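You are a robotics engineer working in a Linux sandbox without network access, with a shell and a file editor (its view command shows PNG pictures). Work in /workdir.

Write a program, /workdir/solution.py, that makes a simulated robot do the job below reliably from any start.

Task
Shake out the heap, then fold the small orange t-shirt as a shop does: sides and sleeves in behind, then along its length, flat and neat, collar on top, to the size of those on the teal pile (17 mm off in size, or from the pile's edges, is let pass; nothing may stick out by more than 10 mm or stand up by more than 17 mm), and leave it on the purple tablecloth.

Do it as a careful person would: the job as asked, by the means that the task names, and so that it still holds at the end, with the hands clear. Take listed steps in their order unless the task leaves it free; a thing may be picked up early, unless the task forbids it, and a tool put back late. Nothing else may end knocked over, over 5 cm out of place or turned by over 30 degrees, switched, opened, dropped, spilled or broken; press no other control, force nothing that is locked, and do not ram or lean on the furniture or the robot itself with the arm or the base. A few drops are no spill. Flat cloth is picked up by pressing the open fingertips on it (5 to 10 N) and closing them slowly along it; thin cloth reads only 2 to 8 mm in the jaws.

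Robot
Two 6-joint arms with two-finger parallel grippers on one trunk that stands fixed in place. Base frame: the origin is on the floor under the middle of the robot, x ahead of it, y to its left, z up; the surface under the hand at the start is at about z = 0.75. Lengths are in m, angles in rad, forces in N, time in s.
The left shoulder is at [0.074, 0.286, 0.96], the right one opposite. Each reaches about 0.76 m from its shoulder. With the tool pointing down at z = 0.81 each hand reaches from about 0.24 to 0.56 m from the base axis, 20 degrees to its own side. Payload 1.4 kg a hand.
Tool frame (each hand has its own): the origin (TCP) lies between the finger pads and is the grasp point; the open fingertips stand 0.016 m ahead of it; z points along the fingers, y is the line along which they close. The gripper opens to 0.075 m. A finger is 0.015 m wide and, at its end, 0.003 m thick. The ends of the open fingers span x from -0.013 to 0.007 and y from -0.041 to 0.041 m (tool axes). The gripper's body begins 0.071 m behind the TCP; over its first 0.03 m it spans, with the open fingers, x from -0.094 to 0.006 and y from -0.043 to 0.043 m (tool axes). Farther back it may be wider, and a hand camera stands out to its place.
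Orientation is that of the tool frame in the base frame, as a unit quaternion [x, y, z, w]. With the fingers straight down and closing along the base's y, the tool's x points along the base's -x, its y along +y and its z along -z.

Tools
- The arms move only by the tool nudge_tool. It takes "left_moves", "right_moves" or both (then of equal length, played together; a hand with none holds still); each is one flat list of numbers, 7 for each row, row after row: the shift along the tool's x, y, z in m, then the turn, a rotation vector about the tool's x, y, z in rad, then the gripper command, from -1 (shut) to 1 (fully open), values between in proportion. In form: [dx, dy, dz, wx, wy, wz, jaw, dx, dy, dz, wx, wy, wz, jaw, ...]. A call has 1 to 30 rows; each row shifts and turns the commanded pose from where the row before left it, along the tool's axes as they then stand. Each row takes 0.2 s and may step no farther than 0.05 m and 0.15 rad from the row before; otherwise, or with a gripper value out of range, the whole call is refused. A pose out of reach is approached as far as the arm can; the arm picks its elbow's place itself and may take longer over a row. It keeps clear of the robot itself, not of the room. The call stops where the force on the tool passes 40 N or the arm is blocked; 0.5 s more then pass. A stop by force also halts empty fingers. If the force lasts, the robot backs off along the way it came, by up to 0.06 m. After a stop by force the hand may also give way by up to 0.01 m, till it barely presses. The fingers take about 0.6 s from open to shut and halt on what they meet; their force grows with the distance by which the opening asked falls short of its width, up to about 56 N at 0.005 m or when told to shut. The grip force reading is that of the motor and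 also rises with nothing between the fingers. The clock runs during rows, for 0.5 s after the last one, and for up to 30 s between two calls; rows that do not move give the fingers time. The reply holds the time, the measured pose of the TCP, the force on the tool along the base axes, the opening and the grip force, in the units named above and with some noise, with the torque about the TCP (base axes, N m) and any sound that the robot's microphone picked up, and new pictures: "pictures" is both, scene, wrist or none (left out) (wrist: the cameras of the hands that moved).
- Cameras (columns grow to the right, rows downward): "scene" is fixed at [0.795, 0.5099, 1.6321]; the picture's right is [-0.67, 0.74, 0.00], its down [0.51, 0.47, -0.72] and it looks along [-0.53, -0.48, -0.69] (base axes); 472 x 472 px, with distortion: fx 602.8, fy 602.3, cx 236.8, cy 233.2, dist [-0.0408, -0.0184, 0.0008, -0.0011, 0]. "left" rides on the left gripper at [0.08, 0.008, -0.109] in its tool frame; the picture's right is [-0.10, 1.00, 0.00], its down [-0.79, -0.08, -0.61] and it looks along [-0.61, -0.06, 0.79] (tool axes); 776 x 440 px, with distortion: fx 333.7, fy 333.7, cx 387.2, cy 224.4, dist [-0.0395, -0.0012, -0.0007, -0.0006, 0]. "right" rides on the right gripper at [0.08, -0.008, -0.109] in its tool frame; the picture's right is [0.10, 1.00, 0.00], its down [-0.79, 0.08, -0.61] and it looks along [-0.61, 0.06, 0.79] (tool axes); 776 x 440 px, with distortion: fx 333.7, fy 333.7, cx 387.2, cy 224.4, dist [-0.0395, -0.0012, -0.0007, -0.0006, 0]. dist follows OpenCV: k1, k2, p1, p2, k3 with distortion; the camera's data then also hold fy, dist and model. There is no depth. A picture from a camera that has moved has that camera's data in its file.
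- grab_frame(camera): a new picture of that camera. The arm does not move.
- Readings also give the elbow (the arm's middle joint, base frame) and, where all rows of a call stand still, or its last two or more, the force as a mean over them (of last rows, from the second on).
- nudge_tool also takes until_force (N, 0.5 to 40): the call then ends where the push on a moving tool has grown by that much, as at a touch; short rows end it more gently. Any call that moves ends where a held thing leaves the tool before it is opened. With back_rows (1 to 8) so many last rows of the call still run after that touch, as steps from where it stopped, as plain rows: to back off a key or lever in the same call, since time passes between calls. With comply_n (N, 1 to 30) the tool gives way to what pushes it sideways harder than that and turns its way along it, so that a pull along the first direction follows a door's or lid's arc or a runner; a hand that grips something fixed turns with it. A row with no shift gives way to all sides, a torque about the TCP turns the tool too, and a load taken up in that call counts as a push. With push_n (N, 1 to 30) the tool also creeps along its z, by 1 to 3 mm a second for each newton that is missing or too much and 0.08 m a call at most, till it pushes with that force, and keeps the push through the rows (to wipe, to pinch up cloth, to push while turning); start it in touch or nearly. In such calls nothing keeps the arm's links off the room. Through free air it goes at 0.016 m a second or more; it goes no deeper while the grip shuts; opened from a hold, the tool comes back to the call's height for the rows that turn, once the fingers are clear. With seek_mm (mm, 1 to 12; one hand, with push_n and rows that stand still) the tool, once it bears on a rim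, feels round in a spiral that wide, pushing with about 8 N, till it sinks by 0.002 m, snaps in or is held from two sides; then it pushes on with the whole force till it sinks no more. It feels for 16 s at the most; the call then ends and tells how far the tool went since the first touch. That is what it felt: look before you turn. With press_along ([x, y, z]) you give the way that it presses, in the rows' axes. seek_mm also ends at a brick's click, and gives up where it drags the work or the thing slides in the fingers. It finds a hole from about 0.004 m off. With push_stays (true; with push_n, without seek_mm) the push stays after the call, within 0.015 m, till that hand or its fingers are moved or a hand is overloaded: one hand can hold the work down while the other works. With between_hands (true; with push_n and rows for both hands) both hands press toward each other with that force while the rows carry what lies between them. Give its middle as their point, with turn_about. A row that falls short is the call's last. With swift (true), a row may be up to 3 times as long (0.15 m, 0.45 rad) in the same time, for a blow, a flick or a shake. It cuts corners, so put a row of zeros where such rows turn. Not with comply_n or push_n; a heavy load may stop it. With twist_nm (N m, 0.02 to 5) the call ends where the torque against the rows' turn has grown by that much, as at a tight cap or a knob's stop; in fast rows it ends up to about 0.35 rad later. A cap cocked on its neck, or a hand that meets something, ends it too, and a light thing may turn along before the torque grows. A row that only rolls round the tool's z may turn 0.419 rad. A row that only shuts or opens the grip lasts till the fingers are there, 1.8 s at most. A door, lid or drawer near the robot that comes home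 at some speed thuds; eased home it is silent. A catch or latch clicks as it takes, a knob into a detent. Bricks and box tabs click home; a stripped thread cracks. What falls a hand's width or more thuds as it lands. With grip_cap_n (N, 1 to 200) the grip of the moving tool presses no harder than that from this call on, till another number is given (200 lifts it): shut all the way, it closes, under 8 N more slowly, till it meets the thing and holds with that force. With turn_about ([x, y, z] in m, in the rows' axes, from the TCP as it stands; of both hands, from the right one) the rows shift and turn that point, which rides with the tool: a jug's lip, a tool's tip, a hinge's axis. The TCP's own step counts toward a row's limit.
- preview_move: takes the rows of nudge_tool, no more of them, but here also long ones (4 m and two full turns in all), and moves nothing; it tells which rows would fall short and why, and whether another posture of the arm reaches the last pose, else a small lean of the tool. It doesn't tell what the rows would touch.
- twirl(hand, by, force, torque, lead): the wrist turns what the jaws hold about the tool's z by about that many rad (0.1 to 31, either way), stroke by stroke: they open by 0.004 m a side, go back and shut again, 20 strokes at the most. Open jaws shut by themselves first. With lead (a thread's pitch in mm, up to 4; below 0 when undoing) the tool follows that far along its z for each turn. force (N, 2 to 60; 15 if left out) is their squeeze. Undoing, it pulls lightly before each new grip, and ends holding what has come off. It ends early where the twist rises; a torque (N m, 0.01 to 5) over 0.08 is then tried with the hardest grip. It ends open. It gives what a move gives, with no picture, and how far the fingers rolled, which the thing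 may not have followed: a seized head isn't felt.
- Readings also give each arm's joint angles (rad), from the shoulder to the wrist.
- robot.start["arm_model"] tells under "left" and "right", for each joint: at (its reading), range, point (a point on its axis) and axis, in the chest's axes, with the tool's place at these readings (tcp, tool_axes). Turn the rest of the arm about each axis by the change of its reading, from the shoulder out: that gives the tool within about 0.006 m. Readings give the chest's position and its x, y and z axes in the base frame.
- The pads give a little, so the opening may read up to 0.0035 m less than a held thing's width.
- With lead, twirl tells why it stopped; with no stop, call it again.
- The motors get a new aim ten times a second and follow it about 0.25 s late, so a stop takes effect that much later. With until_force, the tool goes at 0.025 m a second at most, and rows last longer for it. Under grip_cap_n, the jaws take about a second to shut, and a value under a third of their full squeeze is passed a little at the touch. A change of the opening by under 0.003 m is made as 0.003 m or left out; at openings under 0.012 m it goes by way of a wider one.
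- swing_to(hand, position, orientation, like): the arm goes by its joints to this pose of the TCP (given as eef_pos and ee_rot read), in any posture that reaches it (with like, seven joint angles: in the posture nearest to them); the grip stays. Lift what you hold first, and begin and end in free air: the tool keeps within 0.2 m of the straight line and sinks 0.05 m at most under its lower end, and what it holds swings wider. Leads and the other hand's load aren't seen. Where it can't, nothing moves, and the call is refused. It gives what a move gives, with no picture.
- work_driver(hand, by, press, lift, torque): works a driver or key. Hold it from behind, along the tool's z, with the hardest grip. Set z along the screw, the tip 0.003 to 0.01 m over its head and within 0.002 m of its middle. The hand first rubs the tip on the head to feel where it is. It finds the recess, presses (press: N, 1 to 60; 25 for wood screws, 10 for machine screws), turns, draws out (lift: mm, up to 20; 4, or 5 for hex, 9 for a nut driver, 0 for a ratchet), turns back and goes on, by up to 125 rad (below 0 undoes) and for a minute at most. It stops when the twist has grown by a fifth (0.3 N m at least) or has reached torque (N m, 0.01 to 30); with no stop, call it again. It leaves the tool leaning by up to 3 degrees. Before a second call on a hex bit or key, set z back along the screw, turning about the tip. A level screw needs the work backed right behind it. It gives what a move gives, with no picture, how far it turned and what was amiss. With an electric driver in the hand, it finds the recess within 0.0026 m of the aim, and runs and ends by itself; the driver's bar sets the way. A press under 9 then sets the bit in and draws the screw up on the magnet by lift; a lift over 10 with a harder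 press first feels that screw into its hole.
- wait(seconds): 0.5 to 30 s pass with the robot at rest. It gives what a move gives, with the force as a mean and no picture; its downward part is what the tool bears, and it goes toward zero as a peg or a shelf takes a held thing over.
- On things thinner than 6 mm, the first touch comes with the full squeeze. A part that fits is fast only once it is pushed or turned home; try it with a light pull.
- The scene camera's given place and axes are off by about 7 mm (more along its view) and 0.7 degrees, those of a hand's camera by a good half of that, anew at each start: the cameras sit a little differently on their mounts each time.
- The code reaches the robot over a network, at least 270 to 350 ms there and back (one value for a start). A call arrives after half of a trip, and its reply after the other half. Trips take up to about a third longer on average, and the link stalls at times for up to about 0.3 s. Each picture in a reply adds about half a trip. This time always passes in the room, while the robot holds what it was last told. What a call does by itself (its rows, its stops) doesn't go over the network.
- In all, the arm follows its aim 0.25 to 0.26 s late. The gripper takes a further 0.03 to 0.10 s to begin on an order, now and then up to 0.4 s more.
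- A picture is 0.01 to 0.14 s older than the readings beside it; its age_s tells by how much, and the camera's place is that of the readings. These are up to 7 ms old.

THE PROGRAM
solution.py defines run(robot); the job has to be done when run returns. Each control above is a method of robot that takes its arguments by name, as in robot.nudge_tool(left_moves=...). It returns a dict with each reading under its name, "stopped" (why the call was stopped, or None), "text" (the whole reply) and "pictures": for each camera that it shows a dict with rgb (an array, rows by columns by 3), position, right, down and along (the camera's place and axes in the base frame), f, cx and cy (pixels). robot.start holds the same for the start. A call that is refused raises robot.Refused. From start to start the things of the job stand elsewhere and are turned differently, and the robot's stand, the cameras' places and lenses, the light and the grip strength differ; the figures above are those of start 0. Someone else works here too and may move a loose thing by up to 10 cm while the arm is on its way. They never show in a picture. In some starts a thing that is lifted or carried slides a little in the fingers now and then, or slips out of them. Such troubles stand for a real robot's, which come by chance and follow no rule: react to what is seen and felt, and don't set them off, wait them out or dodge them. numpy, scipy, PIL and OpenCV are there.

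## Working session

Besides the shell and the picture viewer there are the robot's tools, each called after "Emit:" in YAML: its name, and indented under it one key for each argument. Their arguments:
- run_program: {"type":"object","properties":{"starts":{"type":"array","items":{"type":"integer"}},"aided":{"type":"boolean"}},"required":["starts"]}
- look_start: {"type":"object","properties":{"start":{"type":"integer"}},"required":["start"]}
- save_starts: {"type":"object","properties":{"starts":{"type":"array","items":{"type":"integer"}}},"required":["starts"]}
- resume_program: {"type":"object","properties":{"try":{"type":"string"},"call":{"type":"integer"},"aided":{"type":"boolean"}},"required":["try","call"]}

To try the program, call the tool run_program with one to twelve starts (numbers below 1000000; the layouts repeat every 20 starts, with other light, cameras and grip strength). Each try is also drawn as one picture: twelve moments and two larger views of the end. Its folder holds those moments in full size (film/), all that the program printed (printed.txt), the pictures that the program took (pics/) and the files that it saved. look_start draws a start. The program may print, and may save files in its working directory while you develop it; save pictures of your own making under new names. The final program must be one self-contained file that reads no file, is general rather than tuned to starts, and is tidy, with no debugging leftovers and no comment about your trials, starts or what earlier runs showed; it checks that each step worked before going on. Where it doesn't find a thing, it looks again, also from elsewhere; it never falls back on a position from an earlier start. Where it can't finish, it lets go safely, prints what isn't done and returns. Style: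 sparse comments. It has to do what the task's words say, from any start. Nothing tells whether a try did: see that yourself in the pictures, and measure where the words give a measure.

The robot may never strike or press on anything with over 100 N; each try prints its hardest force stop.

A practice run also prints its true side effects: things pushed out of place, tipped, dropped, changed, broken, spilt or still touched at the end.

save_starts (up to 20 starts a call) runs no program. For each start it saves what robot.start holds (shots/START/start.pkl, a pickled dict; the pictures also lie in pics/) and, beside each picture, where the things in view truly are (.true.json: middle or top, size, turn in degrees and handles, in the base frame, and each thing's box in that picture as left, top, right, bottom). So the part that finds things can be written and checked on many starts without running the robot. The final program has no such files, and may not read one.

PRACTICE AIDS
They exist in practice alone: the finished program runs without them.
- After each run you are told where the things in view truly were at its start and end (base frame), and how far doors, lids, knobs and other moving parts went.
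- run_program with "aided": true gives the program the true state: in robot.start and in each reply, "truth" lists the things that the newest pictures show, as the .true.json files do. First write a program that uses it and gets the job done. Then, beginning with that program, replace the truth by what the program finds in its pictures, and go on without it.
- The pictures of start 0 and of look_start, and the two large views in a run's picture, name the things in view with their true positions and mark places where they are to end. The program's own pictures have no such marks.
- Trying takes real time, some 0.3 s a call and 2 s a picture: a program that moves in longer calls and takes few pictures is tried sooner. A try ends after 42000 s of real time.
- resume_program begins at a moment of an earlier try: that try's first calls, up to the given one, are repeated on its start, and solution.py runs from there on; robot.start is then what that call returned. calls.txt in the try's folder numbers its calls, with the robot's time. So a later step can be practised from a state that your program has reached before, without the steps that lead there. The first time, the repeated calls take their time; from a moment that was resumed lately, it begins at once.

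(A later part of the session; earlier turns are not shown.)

```bash
cd /workdir/dev; ls; wc -l m_*.py e7.py devtools.py; cat build.sh; cat e7.py
```

```text
base0.py
build.sh
devtools.py
diag.npy
dv.py
e1.py
e2.py
e3.py
e4.py
e5.py
e6.py
e7.py
e_lib.py
ed.py
fake.py
kin.py
lib.py
m_cam.py
m_fold.py
m_hands.py
m_kin.py
m_map.py
m_open.py
m_rig.py
m_shape.py
old11
old12
sm.sh
t1.py
t2.py
t_cal.py
t_cal2.py
t_kin.py
t_over.py
t_probe.py
t_probe2.py
t_view.py
tl.py
vis.py
  156 m_cam.py
   78 m_fold.py
  144 m_hands.py
   95 m_kin.py
   96 m_map.py
  131 m_open.py
  192 m_rig.py
  119 m_shape.py
   13 e7.py
   62 devtools.py
 1086 total
#!/bin/bash
cd /workdir/dev; cat m_kin.py m_cam.py m_rig.py m_map.py $(ls m_shape.py 2>/dev/null) m_hands.py m_open.py $(ls m_fold.py 2>/dev/null) > lib.py
cat lib.py devtools.py $1 > ../solution.py; python3 -m py_compile ../solution.py; date
def options(k):
    i=[4,6,8,10,11,12,17,18,19,0,1,2].index(k); c=i%2; o=[0.028,0.036][i//2%2]
    OPT.update(rounds=8, taut=[0.0,0.012][i//2%2], line=0.102, line0=[0.11,0.145][i%2], tilt=i//2%2, lay_back=[0,0.01][i//3%2], lay_open=[0.044,0.022][i//3%2],
      open=[0.028,0.036][i%2], bite=[0.010,0.013][i%2], side_tilt=[0.9,0.5,0][i%3],
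      top_in=0.018, top_cross=c, top_bite=[0.016,0.013][c], top_open=o, top_h=[0.06,0.09][i//6%2], top_spare=[0.03,o-0.005][c], top_tilt=[0,0.3][i//4%2], top_sweep=0.03)
def body(robot,k):
    options(k); note(OPT)
    w=Folder(robot); v=w.calibrate(); save_cal(w)
    lie,mask=w.open_out(v)
    lie,mask=w.fold_side(lie,mask); note('strip',SPY[0].shirt)
    w.fold_length(lie,mask)
    draw('end',w.inspect(lie.place([0,-0.33]),0.13)); note('end',SPY[0].shirt)
def run(robot): dev_run(robot,body)
```

```bash
cd /workdir/dev; cat m_open.py m_fold.py
```

```text
WIDE_ENDS = np.array([[0.245, 0.03], [0.28, -0.43]])
YAW_RANGE = {"left": (-1.8, 1.0), "right": (-1.6, 1.6)}
SHOULDER_END, TO_HEM = np.array([0.228, -0.25]), unit([0.04, 1])


class Opener(Hands):
    """Gets the shirt from a heap to lying on its face, collar to the right, the near side folded in."""

    width, length = 0.189, 0.229

    def facing_out(self, hand, xy, z):
        return at(xy, z), grip_frame(heading(np.subtract(xy[:2], self.rig.arms[hand].base)))

    def pick_up(self, mask, targets, later=None, heaped=False):
        self.take(mask, targets, later, heaped)
        self.lift(dict.fromkeys(targets, 0.04 * UP))

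    def shake_out(self, mask, tips):
        """Shakes the shirt from one corner, takes the end that hung lowest as well, and spreads it between the two."""
        rated = [(c.fullness - np.linalg.norm(c.tip - middle(mask)) + 0.03 * self.plan_grips({h: c})[0] + 0.1 * (h == "left"), h, c)
                 for c in tips for h in HANDS]
        _, hand, corner = min(rated, key=lambda r: r[0])
        other = OTHER[hand]
        self.rig.swing({other: np.r_[-1.0, OVERVIEW[other][1:]]})
        self.pick_up(mask, {hand: corner}, heaped=True)
        top, end = {"left": ((0.44, -0.14), (0.29, 0.2)), "right": ((0.37, 0.06), (0.3, -0.33))}[hand]
        self.carry({hand: [self.facing_out(hand, (self.rig.aim[hand][0][:2] + top) / 2, 1.08), self.facing_out(hand, top, 1.3)]})
        self.shake(0.08)
        self.carry({hand: [self.facing_out(hand, top, 1.26), (at(end, 0.88), grip_frame(SIDE[hand] * 0.9))]}, 0.04)
        views = self.look([other])
        mask, along = footprint(views), unit(np.subtract(top, end))
        tail = max(corners(mask), key=lambda c: (c.tip - end) @ along - 0.25 * c.fullness)
        draw("tail", views, corners(mask), [tail])  # DEV
        self.pick_up(mask, {other: tail})
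        self.spread()

    def untwisted(self):
        """The hands' rotations once the cloth between them runs from right to left."""
        turned = wrap(np.pi / 2 - heading(self.rig.aim["left"][0] - self.rig.aim["right"][0]))
        return {h: grip_frame(np.clip(yaw_of(self.rig.aim[h][1]) + turned, *YAW_RANGE[h])) for h in HANDS}

    def spread(self, tilt=0):
        centre, line, rots = WIDE_ENDS.mean(axis=0), unit(WIDE_ENDS[0] - WIDE_ENDS[1]), self.untwisted()
        if tilt:
            self.carry({"left": [(np.array([0.42, -0.04, 1.33]), rots["left"])], "right": [(np.array([0.36, -0.27, 0.98]), rots["right"])]})
            self.shake(0.07)
        self.carry({h: [(at(centre + [0.12, 0] + SIDE[h] * min(self.span(), 0.43) / 2 * line, 1.05), rots[h])] for h in HANDS})
        span = self.stretch()
        note("span", round(span, 3))  # DEV
        self.lay({h: centre + SIDE[h] * span / 2 * line for h in HANDS}, rots, 0.33)

    def lay(self, ends, rots, depth):
        """Shakes the hanging shirt, swings it forward and draws it back over the table."""
        rig = self.rig
        rots = {h: rig.reachable(h, at(ends[h], TOUCH), rots[h]) for h in HANDS}
        forward, top = unit(across(ends["right"] - ends["left"])), depth + 0.04
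        far = max(d for d in np.arange(0.2, depth + 0.11, 0.01)
                  if all(np.linalg.norm(at(ends[h] + d * forward, TOUCH + top) - rig.arms[h].points[1]) < 0.72 for h in HANDS))
        raised = {h: rig.reachable(h, at(ends[h] + far * forward, TOUCH + top), rots[h]) for h in HANDS}

        def through(*stations):
            return {h: [(at(ends[h] + ahead * forward, TOUCH + height), rot[h]) for ahead, height, rot in stations] for h in HANDS}

        self.carry(through((0.15, 0.2, rots), (far - 0.17, top + 0.04, raised)))
        self.shake(0.07)
        note("  hang", round(self.span(), 3), round(np.linalg.norm(ends["left"] - ends["right"]), 3))  # DEV
        self.carry(through((far, top, raised), (0.07, 0.04, rots), (0, 0.008, rots)))
        self.let_go(-OPT["lay_back"] * forward, OPT["lay_open"])

    def lay_lengthwise(self, mask, targets, points):
        """Hangs the shirt from a shoulder and the hem, and lays it on its other face."""
        span = np.linalg.norm(points[0] - points[1]) - 0.034 + OPT["taut"]
        ends = {"left": SHOULDER_END + span * TO_HEM, "right": SHOULDER_END}
        square = unit(targets["left"].tip - targets["right"].tip) @ TO_HEM > 0.9
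        self.pick_up(mask, targets, {h: [at(ends[h], TOUCH)] for h in HANDS} if square else None)
        note("lengthwise", np.ravel(points), round(span, 3), round(self.span(), 3))  # DEV
        self.lay(ends, self.untwisted(), 0.26 + abs(points[0][0]))

    def lengthwise_grips(self, lie, mask):
        """Pairs of a shoulder and the hem below it: cost, grips, and their points in the pattern."""
        for side in (1, -1):
            top, hem = on_shoulder(side * OPT["line"]), on_hem(side * OPT["line"])
            low = lie.free_edge(hem, (0, -1), mask)
            if not low:
                top, hem = on_shoulder(side * OPT["line0"]), HEM * [side, 1]
                low = lie.free_corner(hem, corners(mask))
            shoulder = lie.free_edge(top, (0, 1), mask)
            if shoulder and low and across(shoulder.tip - low.tip) @ (low.tip - middle(mask)) > 0:
                targets = {"left": low, "right": shoulder}
                yield self.plan_grips(targets)[0], targets, (top, hem)

    def diagonal_grips(self, lie, mask):
        tips = corners(mask)
        for side in (1, -1):
            targets = {"left": lie.free_corner(HEM * [side, 1], tips), "right": lie.free_corner(SLEEVE * [-side, 1], tips)}
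            if all(targets.values()) and abs(lie.beyond(HEM * [side, 1])) > 0.06:
                yield self.plan_grips(targets)[0], targets

    def open_out(self, views):
        creased = False
        for _ in range(OPT.get("rounds", 12)):
            try:
                self.let_go()
                views = views or self.look()
                mask = footprint(views)
                lie = recognise(mask)
                note("look", round(lie.match, 3), "creased", lie.creased, "print", shows_print(views, mask), "open", SPY[0].shirt["lies_open"], lie.values)  # DEV
                draw("look", views, corners(mask), polys=[lie.place(PATTERN)])  # DEV
                known = lie.match > 0.84
                if creased and lie.match > 0.88 and abs(lie.normal[0]) > 0.98 and not shows_print(views, mask):
                    return lie, mask
                creased = False
                if _ == OPT["rounds"] - 1: break  # DEV
                cost, *grips = min(self.lengthwise_grips(lie, mask), key=lambda g: g[0], default=(np.inf,))
                wide_cost, *wide = min(self.diagonal_grips(lie, mask), key=lambda g: g[0], default=(np.inf,))
                tips = corners(mask)
                sleeves = [c for s in (1, -1) if known and (c := lie.free_corner(SLEEVE * [s, 1], tips))]
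                if known and cost < np.inf:
                    self.lay_lengthwise(mask, *grips)
                    creased = grips[1][0][0] == grips[1][1][0]
                elif known and wide_cost < np.inf:
                    self.pick_up(mask, *wide)
                    self.spread(OPT["tilt"])
                else:
                    self.shake_out(mask, sleeves or tips[:8])
            except Setback as setback:
                note("SETBACK", setback)  # DEV
            views = None
        raise Setback("the shirt would not lie open")


class Folder(Opener):
    """Folds the shirt that lies on its face, its collar to the right."""

    def inspect(self, centre, reach):
        """Pictures from above both ends of the folded shirt, and from the usual places."""
        self.go({h: (at(centre + [0, SIDE[h] * reach], 1.02), grip_frame(-SIDE[h] * 1.3, 0.55)) for h in HANDS}, dict.fromkeys(HANDS, -1.0))
        close = [self.rig.view(h) for h in HANDS]
        return self.look() + close

    def find_again(self, lie):
        views = self.inspect(lie.place([0, -0.21]), 0.16)
        mask = footprint(views)
        shape = np.c_[np.clip(PATTERN[:, 0], -self.width / 2, self.width / 2), PATTERN[:, 1]]
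        lie = fit_lie(mask, shape, angles=lie.values[2] + np.linspace(-0.6, 0.6, 9))
        note("again", round(lie.match, 3), lie.values)  # DEV
        draw("fold", views, polys=[lie.place(lie.shape)])  # DEV
        return lie, mask

    def side_line(self, lie, offset):
        return lie.values[:2] + np.array([[offset, HEM[1]], [offset, -0.03]]) @ lie.axes

    def fold_over(self, mask, targets, line, height, rest, spare, opening, tilt, sweep):
        """Carries the corners to their mirror images in the line."""
        rig = self.rig
        normal = unit(across(line[1] - line[0]))
        way = normal * np.sign((line[0] - targets["left"].grip) @ normal)

        def arc(grip):
            travel = 2 * (line[0] - grip) @ way - spare
            rise = np.clip(0.4 * travel, 0.03, height)
            run = min(rise, 0.3 * travel)
            stations = (run, rise), (travel / 2, rise), (travel - 0.7 * run, rise), (travel, rest)
            return [at(grip + ahead * way, TOUCH + z) for ahead, z in stations]

        def tilted(point, rot, share):
            change = turn(at(across(way), 0) * tilt * share)
            return point + (change - np.eye(3)) @ UP * TIP, change @ rot

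        self.take(mask, targets, {h: arc(c.grip) for h, c in targets.items()}, opening=opening)
        note("  widths", [rig.width(h) for h in HANDS]); snap("pinched", rig)  # DEV
        ways = {h: [tilted(point, rot, share) for point, share in zip(arc(p[:2]), (0.1, 0.5, 0.9, 1))] for h, (p, rot) in self.taken.items()}
        self.lift(dict.fromkeys(HANDS, at(0.008 * way, 0.02)))
        self.carry(ways, 0.02)
        rig.settle({h: ways[h][-1][0] for h in HANDS}, 0.003)
        note("  folded to", *[rig.pose(h)[0] for h in HANDS], *[ways[h][-1][0] for h in HANDS]); draw("held", [rig.view(h) for h in HANDS])  # DEV
        self.let_go(sweep * way, 0.028)

    def fold_side(self, lie, mask):
        near, tips = np.sign(lie.normal[0]), corners(mask)
        edge = edge_between(mask, *self.side_line(lie, near * self.width / 2), 0.04)
        line = edge - near * self.width * lie.axes[0]
        note("line", edge.ravel(), ((edge - lie.values[:2]) @ lie.axes[0]))  # DEV
        targets = {"left": lie.free_corner(HEM * [-near, 1], tips), "right": lie.free_corner(SLEEVE * [-near, 1], tips)}
        if not all(targets.values()):
            raise Setback("a corner of the shirt is hidden")
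        outward = -near * lie.axes[0]
        hem = lie.free_edge(HEM * [-near, 1] + [0, 0.018], (-near, 0), mask)
        targets = {"left": Corner(hem.tip, outward, bite=OPT["bite"], crosswise=True),
                   "right": Corner(targets["right"].tip + 0.006 * -lie.axes[1], outward, bite=OPT["bite"] + 0.004, crosswise=True)}
        self.fold_over(mask, targets, line, 0.08, 0.016, 0.018 + OPT["open"], OPT["open"], OPT["side_tilt"], 0.035)
        return self.find_again(lie)

    def fold_length(self, lie, mask):
        edges = sorted((edge_between(mask, *self.side_line(lie, s * self.width / 2)) for s in (1, -1)), key=lambda e: e[0, 0])
        along = unit(sum(e[1] - e[0] for e in edges))
        border = outline(mask)
        top = np.max(border @ along)
        note("edges", np.ravel(edges), "widths", np.linalg.norm(edges[0] - edges[1], axis=1), "len", np.ptp(border @ along))  # DEV
        targets = {}
        for hand, edge, other in zip(HANDS, edges, edges[::-1]):
            inward = unit(other[1] - edge[1])
            lane = border[np.abs((border - edge[1]) @ inward - OPT["top_in"]) < 0.003]
            targets[hand] = Corner(lane[np.argmax(lane @ along)], along, bite=OPT["top_bite"], crosswise=OPT["top_cross"])
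        line = np.array([e[1] + (top - self.length - e[1] @ along) * along for e in edges])
        note("line", line.ravel())  # DEV
        self.fold_over(mask, targets, line, OPT["top_h"], 0.018, OPT["top_spare"], OPT["top_open"], OPT["top_tilt"], OPT["top_sweep"])
```

```bash
cd /workdir/dev; cat m_hands.py m_rig.py
```

```text
OVERVIEW = {"left": np.array([-0.24, 0.17, 0.91, 1.36, 0.55, 1.92]), "right": np.array([-0.77, -0.18, 1.91, 1.35, 0.6, 1.91])}
TOUCH = TABLE + TIP
OPENING = 0.044
GRIP_STYLES = sorted((np.sin(skew) ** 2 + 0.05 * (abs(skew) > 1.6) + lean ** 2, skew, lean)
                     for skew in np.radians(range(-180, 180, 10)) for lean in np.radians([0, 10, 20, 27, 33, 38, -10, -20]))


class Hands:
    """Looking, pinching, stretching and letting go."""

    def __init__(self, robot):
        self.rig = Rig(robot)
        self.holding = set()
        self.taken = {}

    def calibrate(self):
        rig = self.rig
        views = self.look()
        stations = [((0.42, 0.22, 1.2), -0.9, 0.5), ((0.56, 0.1, 1.0), -0.2, 0.3), ((0.46, 0.2, 0.98), -1.3, -0.1),
                    ((0.3, 0.16, 0.98), -0.6, -0.1), ((0.36, 0.1, 0.97), 0.2, -0.2), ((0.42, 0.12, 0.97), 0.7, -0.1)]
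        for (x, y, z), yaw, lean in stations:
            self.go({h: (np.array([x, SIDE[h] * (y + 0.06) - 0.06, z]), grip_frame(SIDE[h] * yaw, lean)) for h in HANDS})
            views += [rig.view(h) for h in HANDS]
        agreeing = calibrate(views, rig.flex)
        note("calibrated", agreeing, rig.flex["left"].values[:6], rig.flex["right"].values[:6])  # DEV
        for hand, arm in rig.arms.items():
            arm.limits = arm.limits + rig.flex[hand].values[:6, None]
        rig.take_readings(HANDS)
        return views

    def go(self, poses, jaws=None):
        rig = self.rig
        rig.swing({h: rig.arms[h].solve(p, rig.reachable(h, p, rot))[0] for h, (p, rot) in poses.items()}, jaws)

    def look(self, hands=HANDS):
        self.rig.swing({h: OVERVIEW[h] for h in hands}, dict.fromkeys(hands, -1.0))
        return [self.rig.view(h) for h in hands]

    def options(self, hand, corner, later):
        """The best ways to set the fingers on a corner: cost, and the poses there, above it and at the later points."""
        rig, p, found = self.rig, at(corner.grip, TOUCH), []
        for cost, skew, lean in GRIP_STYLES:
            rot = grip_frame(corner.yaw + skew, lean)
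            poses = [(p, rot), (p + 0.08 * UP, rot)]
            if len(found) < 40 and all(rig.can(hand, *pose, 0.08) for pose in poses):
                try:
                    poses += [(q, rig.reachable(hand, q, rot)) for q in later]
                except Setback:
                    continue
                found.append((cost + max(turn_of(r.T @ rot) ** 2 @ [1, 0.5, 2] for _, r in poses), poses))
        return found

    def plan_grips(self, targets, later=None):
        rig = self.rig
        options = [[(cost, poses[0], np.array([rig.balls(h, *pose) for pose in poses]))
                    for cost, poses in self.options(h, corner, later[h] if later else ())] for h, corner in targets.items()]
        options += [[(0, None, rig.balls(h, *rig.aim[h]))] for h in self.holding]
        best = np.inf, None
        for choice in itertools.product(*options):
            costs, poses, balls = zip(*choice)
            gap = gap_between(*balls) if len(balls) == 2 else 1
            cost = sum(costs) + 25 * max(0, 0.05 - gap)
            if gap > 0.02 and cost < best[0]:
                best = cost, dict(zip(targets, poses))
        return best

    def take(self, mask, targets, later=None, heaped=False, opening=OPENING):
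        poses = self.plan_grips(targets, later)[1]
        if poses is None:
            raise Setback("the shirt is out of reach")
        hover = 0.12 if heaped else 0.08
        self.go({h: (p + hover * UP, rot) for h, (p, rot) in poses.items()}, dict.fromkeys(poses, jaw_for(opening)))
        for hand, (p, rot) in poses.items():
            view = self.rig.view(hand)
            shift, agreement = local_shift(mask, view, targets[hand].tip)
            note("  hover", hand, p[:2], shift, round(agreement, 2), "yaw", round(np.degrees(heading(-rot[:, 0]))), "out", round(np.degrees(heading(targets[hand].outward))), "lean", round(np.degrees(np.arcsin(-rot[2, 0]))))  # DEV
            if heaped:
                shift, agreement = (0, 0), 1 - lookup(survey([view])[1], p)[0]
            if agreement < 0.65:
                raise Setback("the shirt is no longer where it was seen")
            poses[hand] = p + at(shift, 0), rot
        self.taken.update(poses)
        self.touch(poses, 6)
        self.holding |= set(poses)
        self.pinch(poses)

    def touch(self, poses, force):
        rig = self.rig
        rig.move({h: [(p + 0.03 * UP, rot), (p + 0.002 * UP, rot)] for h, (p, rot) in poses.items()}, 0.025)
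        rig.play({h: [(*rig.aim[h], rig.jaw[h])] * 4 for h in poses}, push_n=force)

    def close(self, hands, **options):
        rig = self.rig
        rig.play({h: [(*rig.aim[h], jaw_for(w)) for w in np.linspace(rig.width(h), 0, 6)[1:]] for h in hands}, **options)

    def pinch(self, hands):
        try:
            self.close(hands, push_n=6)
        except Setback:
            self.close(hands, push_n=5)

    def lift(self, shifts):
        self.rig.move({h: [(self.taken[h][0] + shift, self.taken[h][1])] for h, shift in shifts.items()}, 0.02)
        self.rig.take_readings(shifts)
        self.check_hold()

    def check_hold(self):
        for hand in self.holding:
            if self.rig.width(hand) < 0.0007:
                raise Setback(f"the {hand} hand has lost the cloth")

    def carry(self, ways, step=0.048):
        self.rig.move(ways, step)
        self.check_hold()

    def shake(self, depth):
        rig = self.rig
        rig.play({h: [(rig.aim[h][0] - d * UP, rig.aim[h][1], -1.0) for d in [depth, 0] * 3] for h in self.holding}, swift=True)
        self.check_hold()

    def span(self):
        return np.linalg.norm(self.rig.pose("left")[0] - self.rig.pose("right")[0])

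    def stretch(self):
        """Draws the hands apart until the cloth holds them back; returns the length of cloth between them."""
        rig = self.rig
        line = unit(rig.aim["left"][0] - rig.aim["right"][0])
        slack = np.linalg.norm(rig.aim["left"][0] - rig.aim["right"][0]) - self.span()
        while self.span() < 0.53:
            self.carry({h: [(rig.aim[h][0] + SIDE[h] * 0.018 * line, rig.aim[h][1])] for h in HANDS})
            lag = np.linalg.norm(rig.aim["left"][0] - rig.aim["right"][0]) - self.span() - min(slack, 0.004)
            note("  stretch", round(self.span(), 3), round(lag, 3))  # DEV
            if lag > 0.012:
                break
        return self.span() - 0.035

    def let_go(self, away=(0, 0), opening=OPENING):
        rig = self.rig
        hands, self.holding = self.holding, set()
        if hands:
            rig.play({h: [(*rig.aim[h], jaw_for(opening))] for h in hands})
            rig.move({h: [(rig.aim[h][0] + at(away, z), rig.aim[h][1]) for z in (0.005, 0.08)] for h in hands}, 0.02)


HAND_BALLS = np.array([[x, side * y, z, radius] for side in (1, -1) for x, y, z, radius in (
    [-0.005, 0.018, 0, 0.012], [-0.025, 0.018, -0.04, 0.022], [-0.005, 0.025, -0.087, 0.02], [-0.078, 0.022, -0.083, 0.021],
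    [-0.044, 0.006, -0.12, 0.036], [-0.046, 0.003, -0.183, 0.05], [0.078, 0.008, -0.119, 0.016])])
BODY_BOXES = np.array([[[-1, -0.43, 0.75], [0.172, 0.43, 0.885]], [[-1, -0.35, 0.75], [0.12, 0.35, 1.02]]])


class Setback(Exception):
    """A step did not work; the hands have to let go and look again."""


def grip_frame(yaw, lean=0.0):
    """Fingers down, the hand's camera facing along yaw, the fingertips leaning that way."""
    return turn(yaw * UP) @ turn([0, -lean, 0]) @ DOWN


def yaw_of(rot):
    return heading(-across(rot[:2, 1]))


def jaw_for(width):
    return float(np.clip(2 * width / 0.075 - 1, -1, 1))


def body_gap(p, rot):
    centres = (p + HAND_BALLS[:, :3] @ rot.T)[:, None]
    return np.min(np.linalg.norm(centres - np.clip(centres, BODY_BOXES[:, 0], BODY_BOXES[:, 1]), axis=2) - HAND_BALLS[:, 3:])


def gap_between(a, b):
    a, b = a[..., None, :], b[..., None, :, :]
    return np.min(np.linalg.norm(a[..., :3] - b[..., :3], axis=-1) - a[..., 3] - b[..., 3])


def between(a, b, share):
    return a[0] + (b[0] - a[0]) * share, a[1] @ turn(turn_of(a[1].T @ b[1]) * share)


def distance(a, b):
    return np.linalg.norm(a[0] - b[0]), np.arccos(np.clip((np.sum(a[1] * b[1]) - 1) / 2, -1, 1))


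class Rig:
    """Moves both arms through true poses in the base frame."""

    def __init__(self, robot):
        self.robot = robot
        self.state = robot.start
        self.arms = {h: Arm(self.state["arm_model"][h], self.state["chest position"]) for h in HANDS}
        self.flex = {h: Flex(self.arms[h]) for h in HANDS}
        self.jaw = {h: jaw_for(self.width(h)) if self.width(h) > 0.012 else -1.0 for h in HANDS}
        self.aim, self.sent = {}, {}
        self.take_readings(HANDS)

    def reading(self, hand):
        return np.array(self.state[hand + "_eef_pos"]), Rotation.from_quat(self.state[hand + "_ee_rot"]).as_matrix()

    def joints(self, hand):
        return np.array(self.state[hand + "_joint angles"])[self.arms[hand].used]

    def width(self, hand):
        return self.state[hand + "_width"]

    def pose(self, hand):
        (p, rot), (error, shift) = self.reading(hand), self.flex[hand].motion(self.joints(hand))
        return error @ p + shift, error @ rot

    def take_readings(self, hands):
        for hand in hands:
            self.aim[hand], self.sent[hand] = self.pose(hand), self.reading(hand)

    def view(self, hand):
        picture = self.state["pictures"].get(hand) or self.robot.grab_frame(camera=hand)["pictures"][hand]
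        return View(picture, hand, self.joints(hand), self.width(hand), self.flex[hand])

    def row(self, hand, p, rot, jaw, longest):
        still = p is self.aim[hand][0] and rot is self.aim[hand][1]
        self.aim[hand], self.jaw[hand] = (p, rot), jaw
        if still:
            return [0.0] * 6 + [jaw]
        flex, q = self.flex[hand], self.arms[hand].solve(p, rot)[0]
        error, shift = flex.motion(q - flex.joint_terms(q) @ flex.values[:-6])
        old, new = self.sent[hand], (error.T @ (p - shift), error.T @ rot)
        length, angle = distance(old, new)
        self.sent[hand] = new = between(old, new, min(1, longest / max(length, angle / 3, 1e-9)))
        return [float(x) for x in np.round([*old[1].T @ (new[0] - old[0]), *turn_of(old[1].T @ new[1]), jaw], 6)]

    def play(self, paths, **options):
        """Runs rows of (position, rotation, jaw)."""
        count = max(map(len, paths.values()))
        longest = 0.149 if options.get("swift") else 0.0498
        for first in range(0, count, 30):
            moves = {h + "_moves": [x for i in range(first, min(count, first + 30))
                                    for x in self.row(h, *path[min(i, len(path) - 1)], longest)]
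                     for h, path in paths.items()}
            self.state = self.robot.nudge_tool(**moves, **options)
            length, angle = np.max([distance(self.reading(h), self.sent[h]) for h in paths], axis=0)
            trouble = self.state["stopped"] or ("short by" in self.state["text"] and "a pose was out of reach")
            if not trouble and "push_n" not in options and (length > 0.035 or angle > 0.15):
                trouble = "a hand did not follow"
            if trouble or "push_n" in options:
                self.take_readings(paths)
            if trouble:
                raise Setback(trouble)

    def settle(self, goals, tolerance=0.0015):
        """Creeps on until the soft joints have really brought the hands to these points."""
        for _ in range(6):
            misses = {h: p - self.pose(h)[0] for h, p in goals.items()}
            misses = {h: np.clip(m, -0.008, 0.008) for h, m in misses.items() if np.linalg.norm(m * [0.4, 0.4, 1]) > tolerance}
            if not misses:
                break
            self.play({h: [(self.aim[h][0] + miss, self.aim[h][1], self.jaw[h])] for h, miss in misses.items()})
        self.take_readings(goals)

    def can(self, hand, p, rot, margin=0.06):
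        return self.arms[hand].reaches(p, rot, margin) and body_gap(p, rot) > 0.008 + 0.1 * margin

    def balls(self, hand, p, rot):
        """Centres and radii of balls that enclose the forearm and the hand."""
        joints = self.arms[hand].chain(self.arms[hand].solve(p, rot)[0])[2]
        links = np.r_[np.linspace(joints[2], joints[3], 6), joints[4:5]]
        return np.r_[np.c_[links, [0.038] * 6 + [0.047]], np.c_[p + HAND_BALLS[:, :3] @ rot.T, HAND_BALLS[:, 3]]]

    def reachable(self, hand, p, rot):
        """The given rotation, changed just enough for the arm to reach p."""
        outward = heading(p[:2] - self.arms[hand].base)
        axis = turn(outward * UP) @ [0, -1, 0]
        for share in np.linspace(0, 1, 11):
            base = between((p, rot), (p, grip_frame(outward)), share)[1]
            for lean in np.radians(sorted(range(-40, 130, 2), key=abs)):
                if self.can(hand, p, turn(axis * lean) @ base):
                    return turn(axis * lean) @ base
        raise Setback(f"the {hand} hand cannot reach {np.round(p, 2)}")

    def blend(self, hand, a, b, shares):
        """Poses along a straight line, the wrist turning the way round that its limits allow."""
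        base = self.arms[hand].base
        outward = np.array([heading(p[:2] - base) for p, _ in (a, b)])
        angles = Rotation.from_matrix([turn(-o * UP) @ rot @ DOWN for o, (_, rot) in zip(outward, (a, b))]).as_euler("YXZ")
        angles[:, 2] += outward
        for share in shares:
            p = a[0] + (b[0] - a[0]) * share
            out = heading(p[:2] - base) * UP
            yield p, turn(out) @ Rotation.from_euler("YXZ", [1 - share, share] @ angles - out).as_matrix() @ DOWN

    def follow(self, tracks, step, jaws=None, **options):
        """Thins out finely sampled poses to rows of at most the given step and runs them."""
        limit = np.array([step, 0.42 if options.get("swift") else 0.14])
        paths = {h: [self.aim[h]] for h in tracks}

        def stride(i):
            return np.max([distance(track[i], paths[h][-1]) / limit for h, track in tracks.items()])

        count = len(next(iter(tracks.values())))
        for i in range(count):
            if i == count - 1 or stride(i + 1) > 1:
                parts = max(1, int(np.ceil(stride(i))))
                for hand, track in tracks.items():
                    paths[hand] += [between(paths[hand][-1], track[i], (k + 1) / parts) for k in range(parts)]
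        jaws = {**self.jaw, **(jaws or {})}
        self.play({h: [(*pose, jaws[h]) for pose in path[1:]] for h, path in paths.items()}, **options)

    def move(self, ways, step=0.048, jaws=None, **options):
        """Straight lines through each hand's waypoints (position, wished rotation), in step with each other."""
        ways = {h: [self.aim[h]] + [(p, self.reachable(h, p, rot)) for p, rot in way] for h, way in ways.items()}
        tracks = {h: [] for h in ways}
        for k in range(1, len(next(iter(ways.values())))):
            span = max(np.dot(distance(way[k - 1], way[k]), [1, 0.3]) for way in ways.values())
            for hand, way in ways.items():
                for p, rot in self.blend(hand, way[k - 1], way[k], np.linspace(0, 1, 2 + int(8 * span / step))[1:]):
                    tracks[hand].append((p, rot if self.can(hand, p, rot, 0.02) else self.reachable(hand, p, rot)))
        self.follow(tracks, step, jaws, **options)

    def swing(self, postures, jaws=None):
        """Goes by the joints, never lower than the way's lower end; one arm goes first where they would meet."""
        tracks = {h: [self.aim[h]] * 120 for h in HANDS}
        for hand, goal in postures.items():
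            arm = self.arms[hand]
            track = [arm.chain(q)[:2] for q in np.linspace(arm.solve(*self.aim[hand])[0], goal, 120)]
            floor = min(track[0][0][2], track[-1][0][2])
            tracks[hand] = [(at(p, max(p[2], floor)), rot) for p, rot in track]
        best, widest = tracks, -np.inf
        for lead in (0, 50, -50, 120, -120)[:4 * len(postures) - 3]:
            timed = {h: t[:1] * max(0, -SIDE[h] * lead) + t + t[-1:] * max(0, SIDE[h] * lead) for h, t in tracks.items()}
            gap = min(gap_between(*(self.balls(h, *t[i]) for h, t in timed.items())) for i in range(10, 115 + abs(lead), 5))
            if gap > widest + 0.003:
                best, widest = timed, gap
            if widest > 0.03:
                break
        self.follow({h: best[h][1:] for h in postures}, 0.048, jaws)
```

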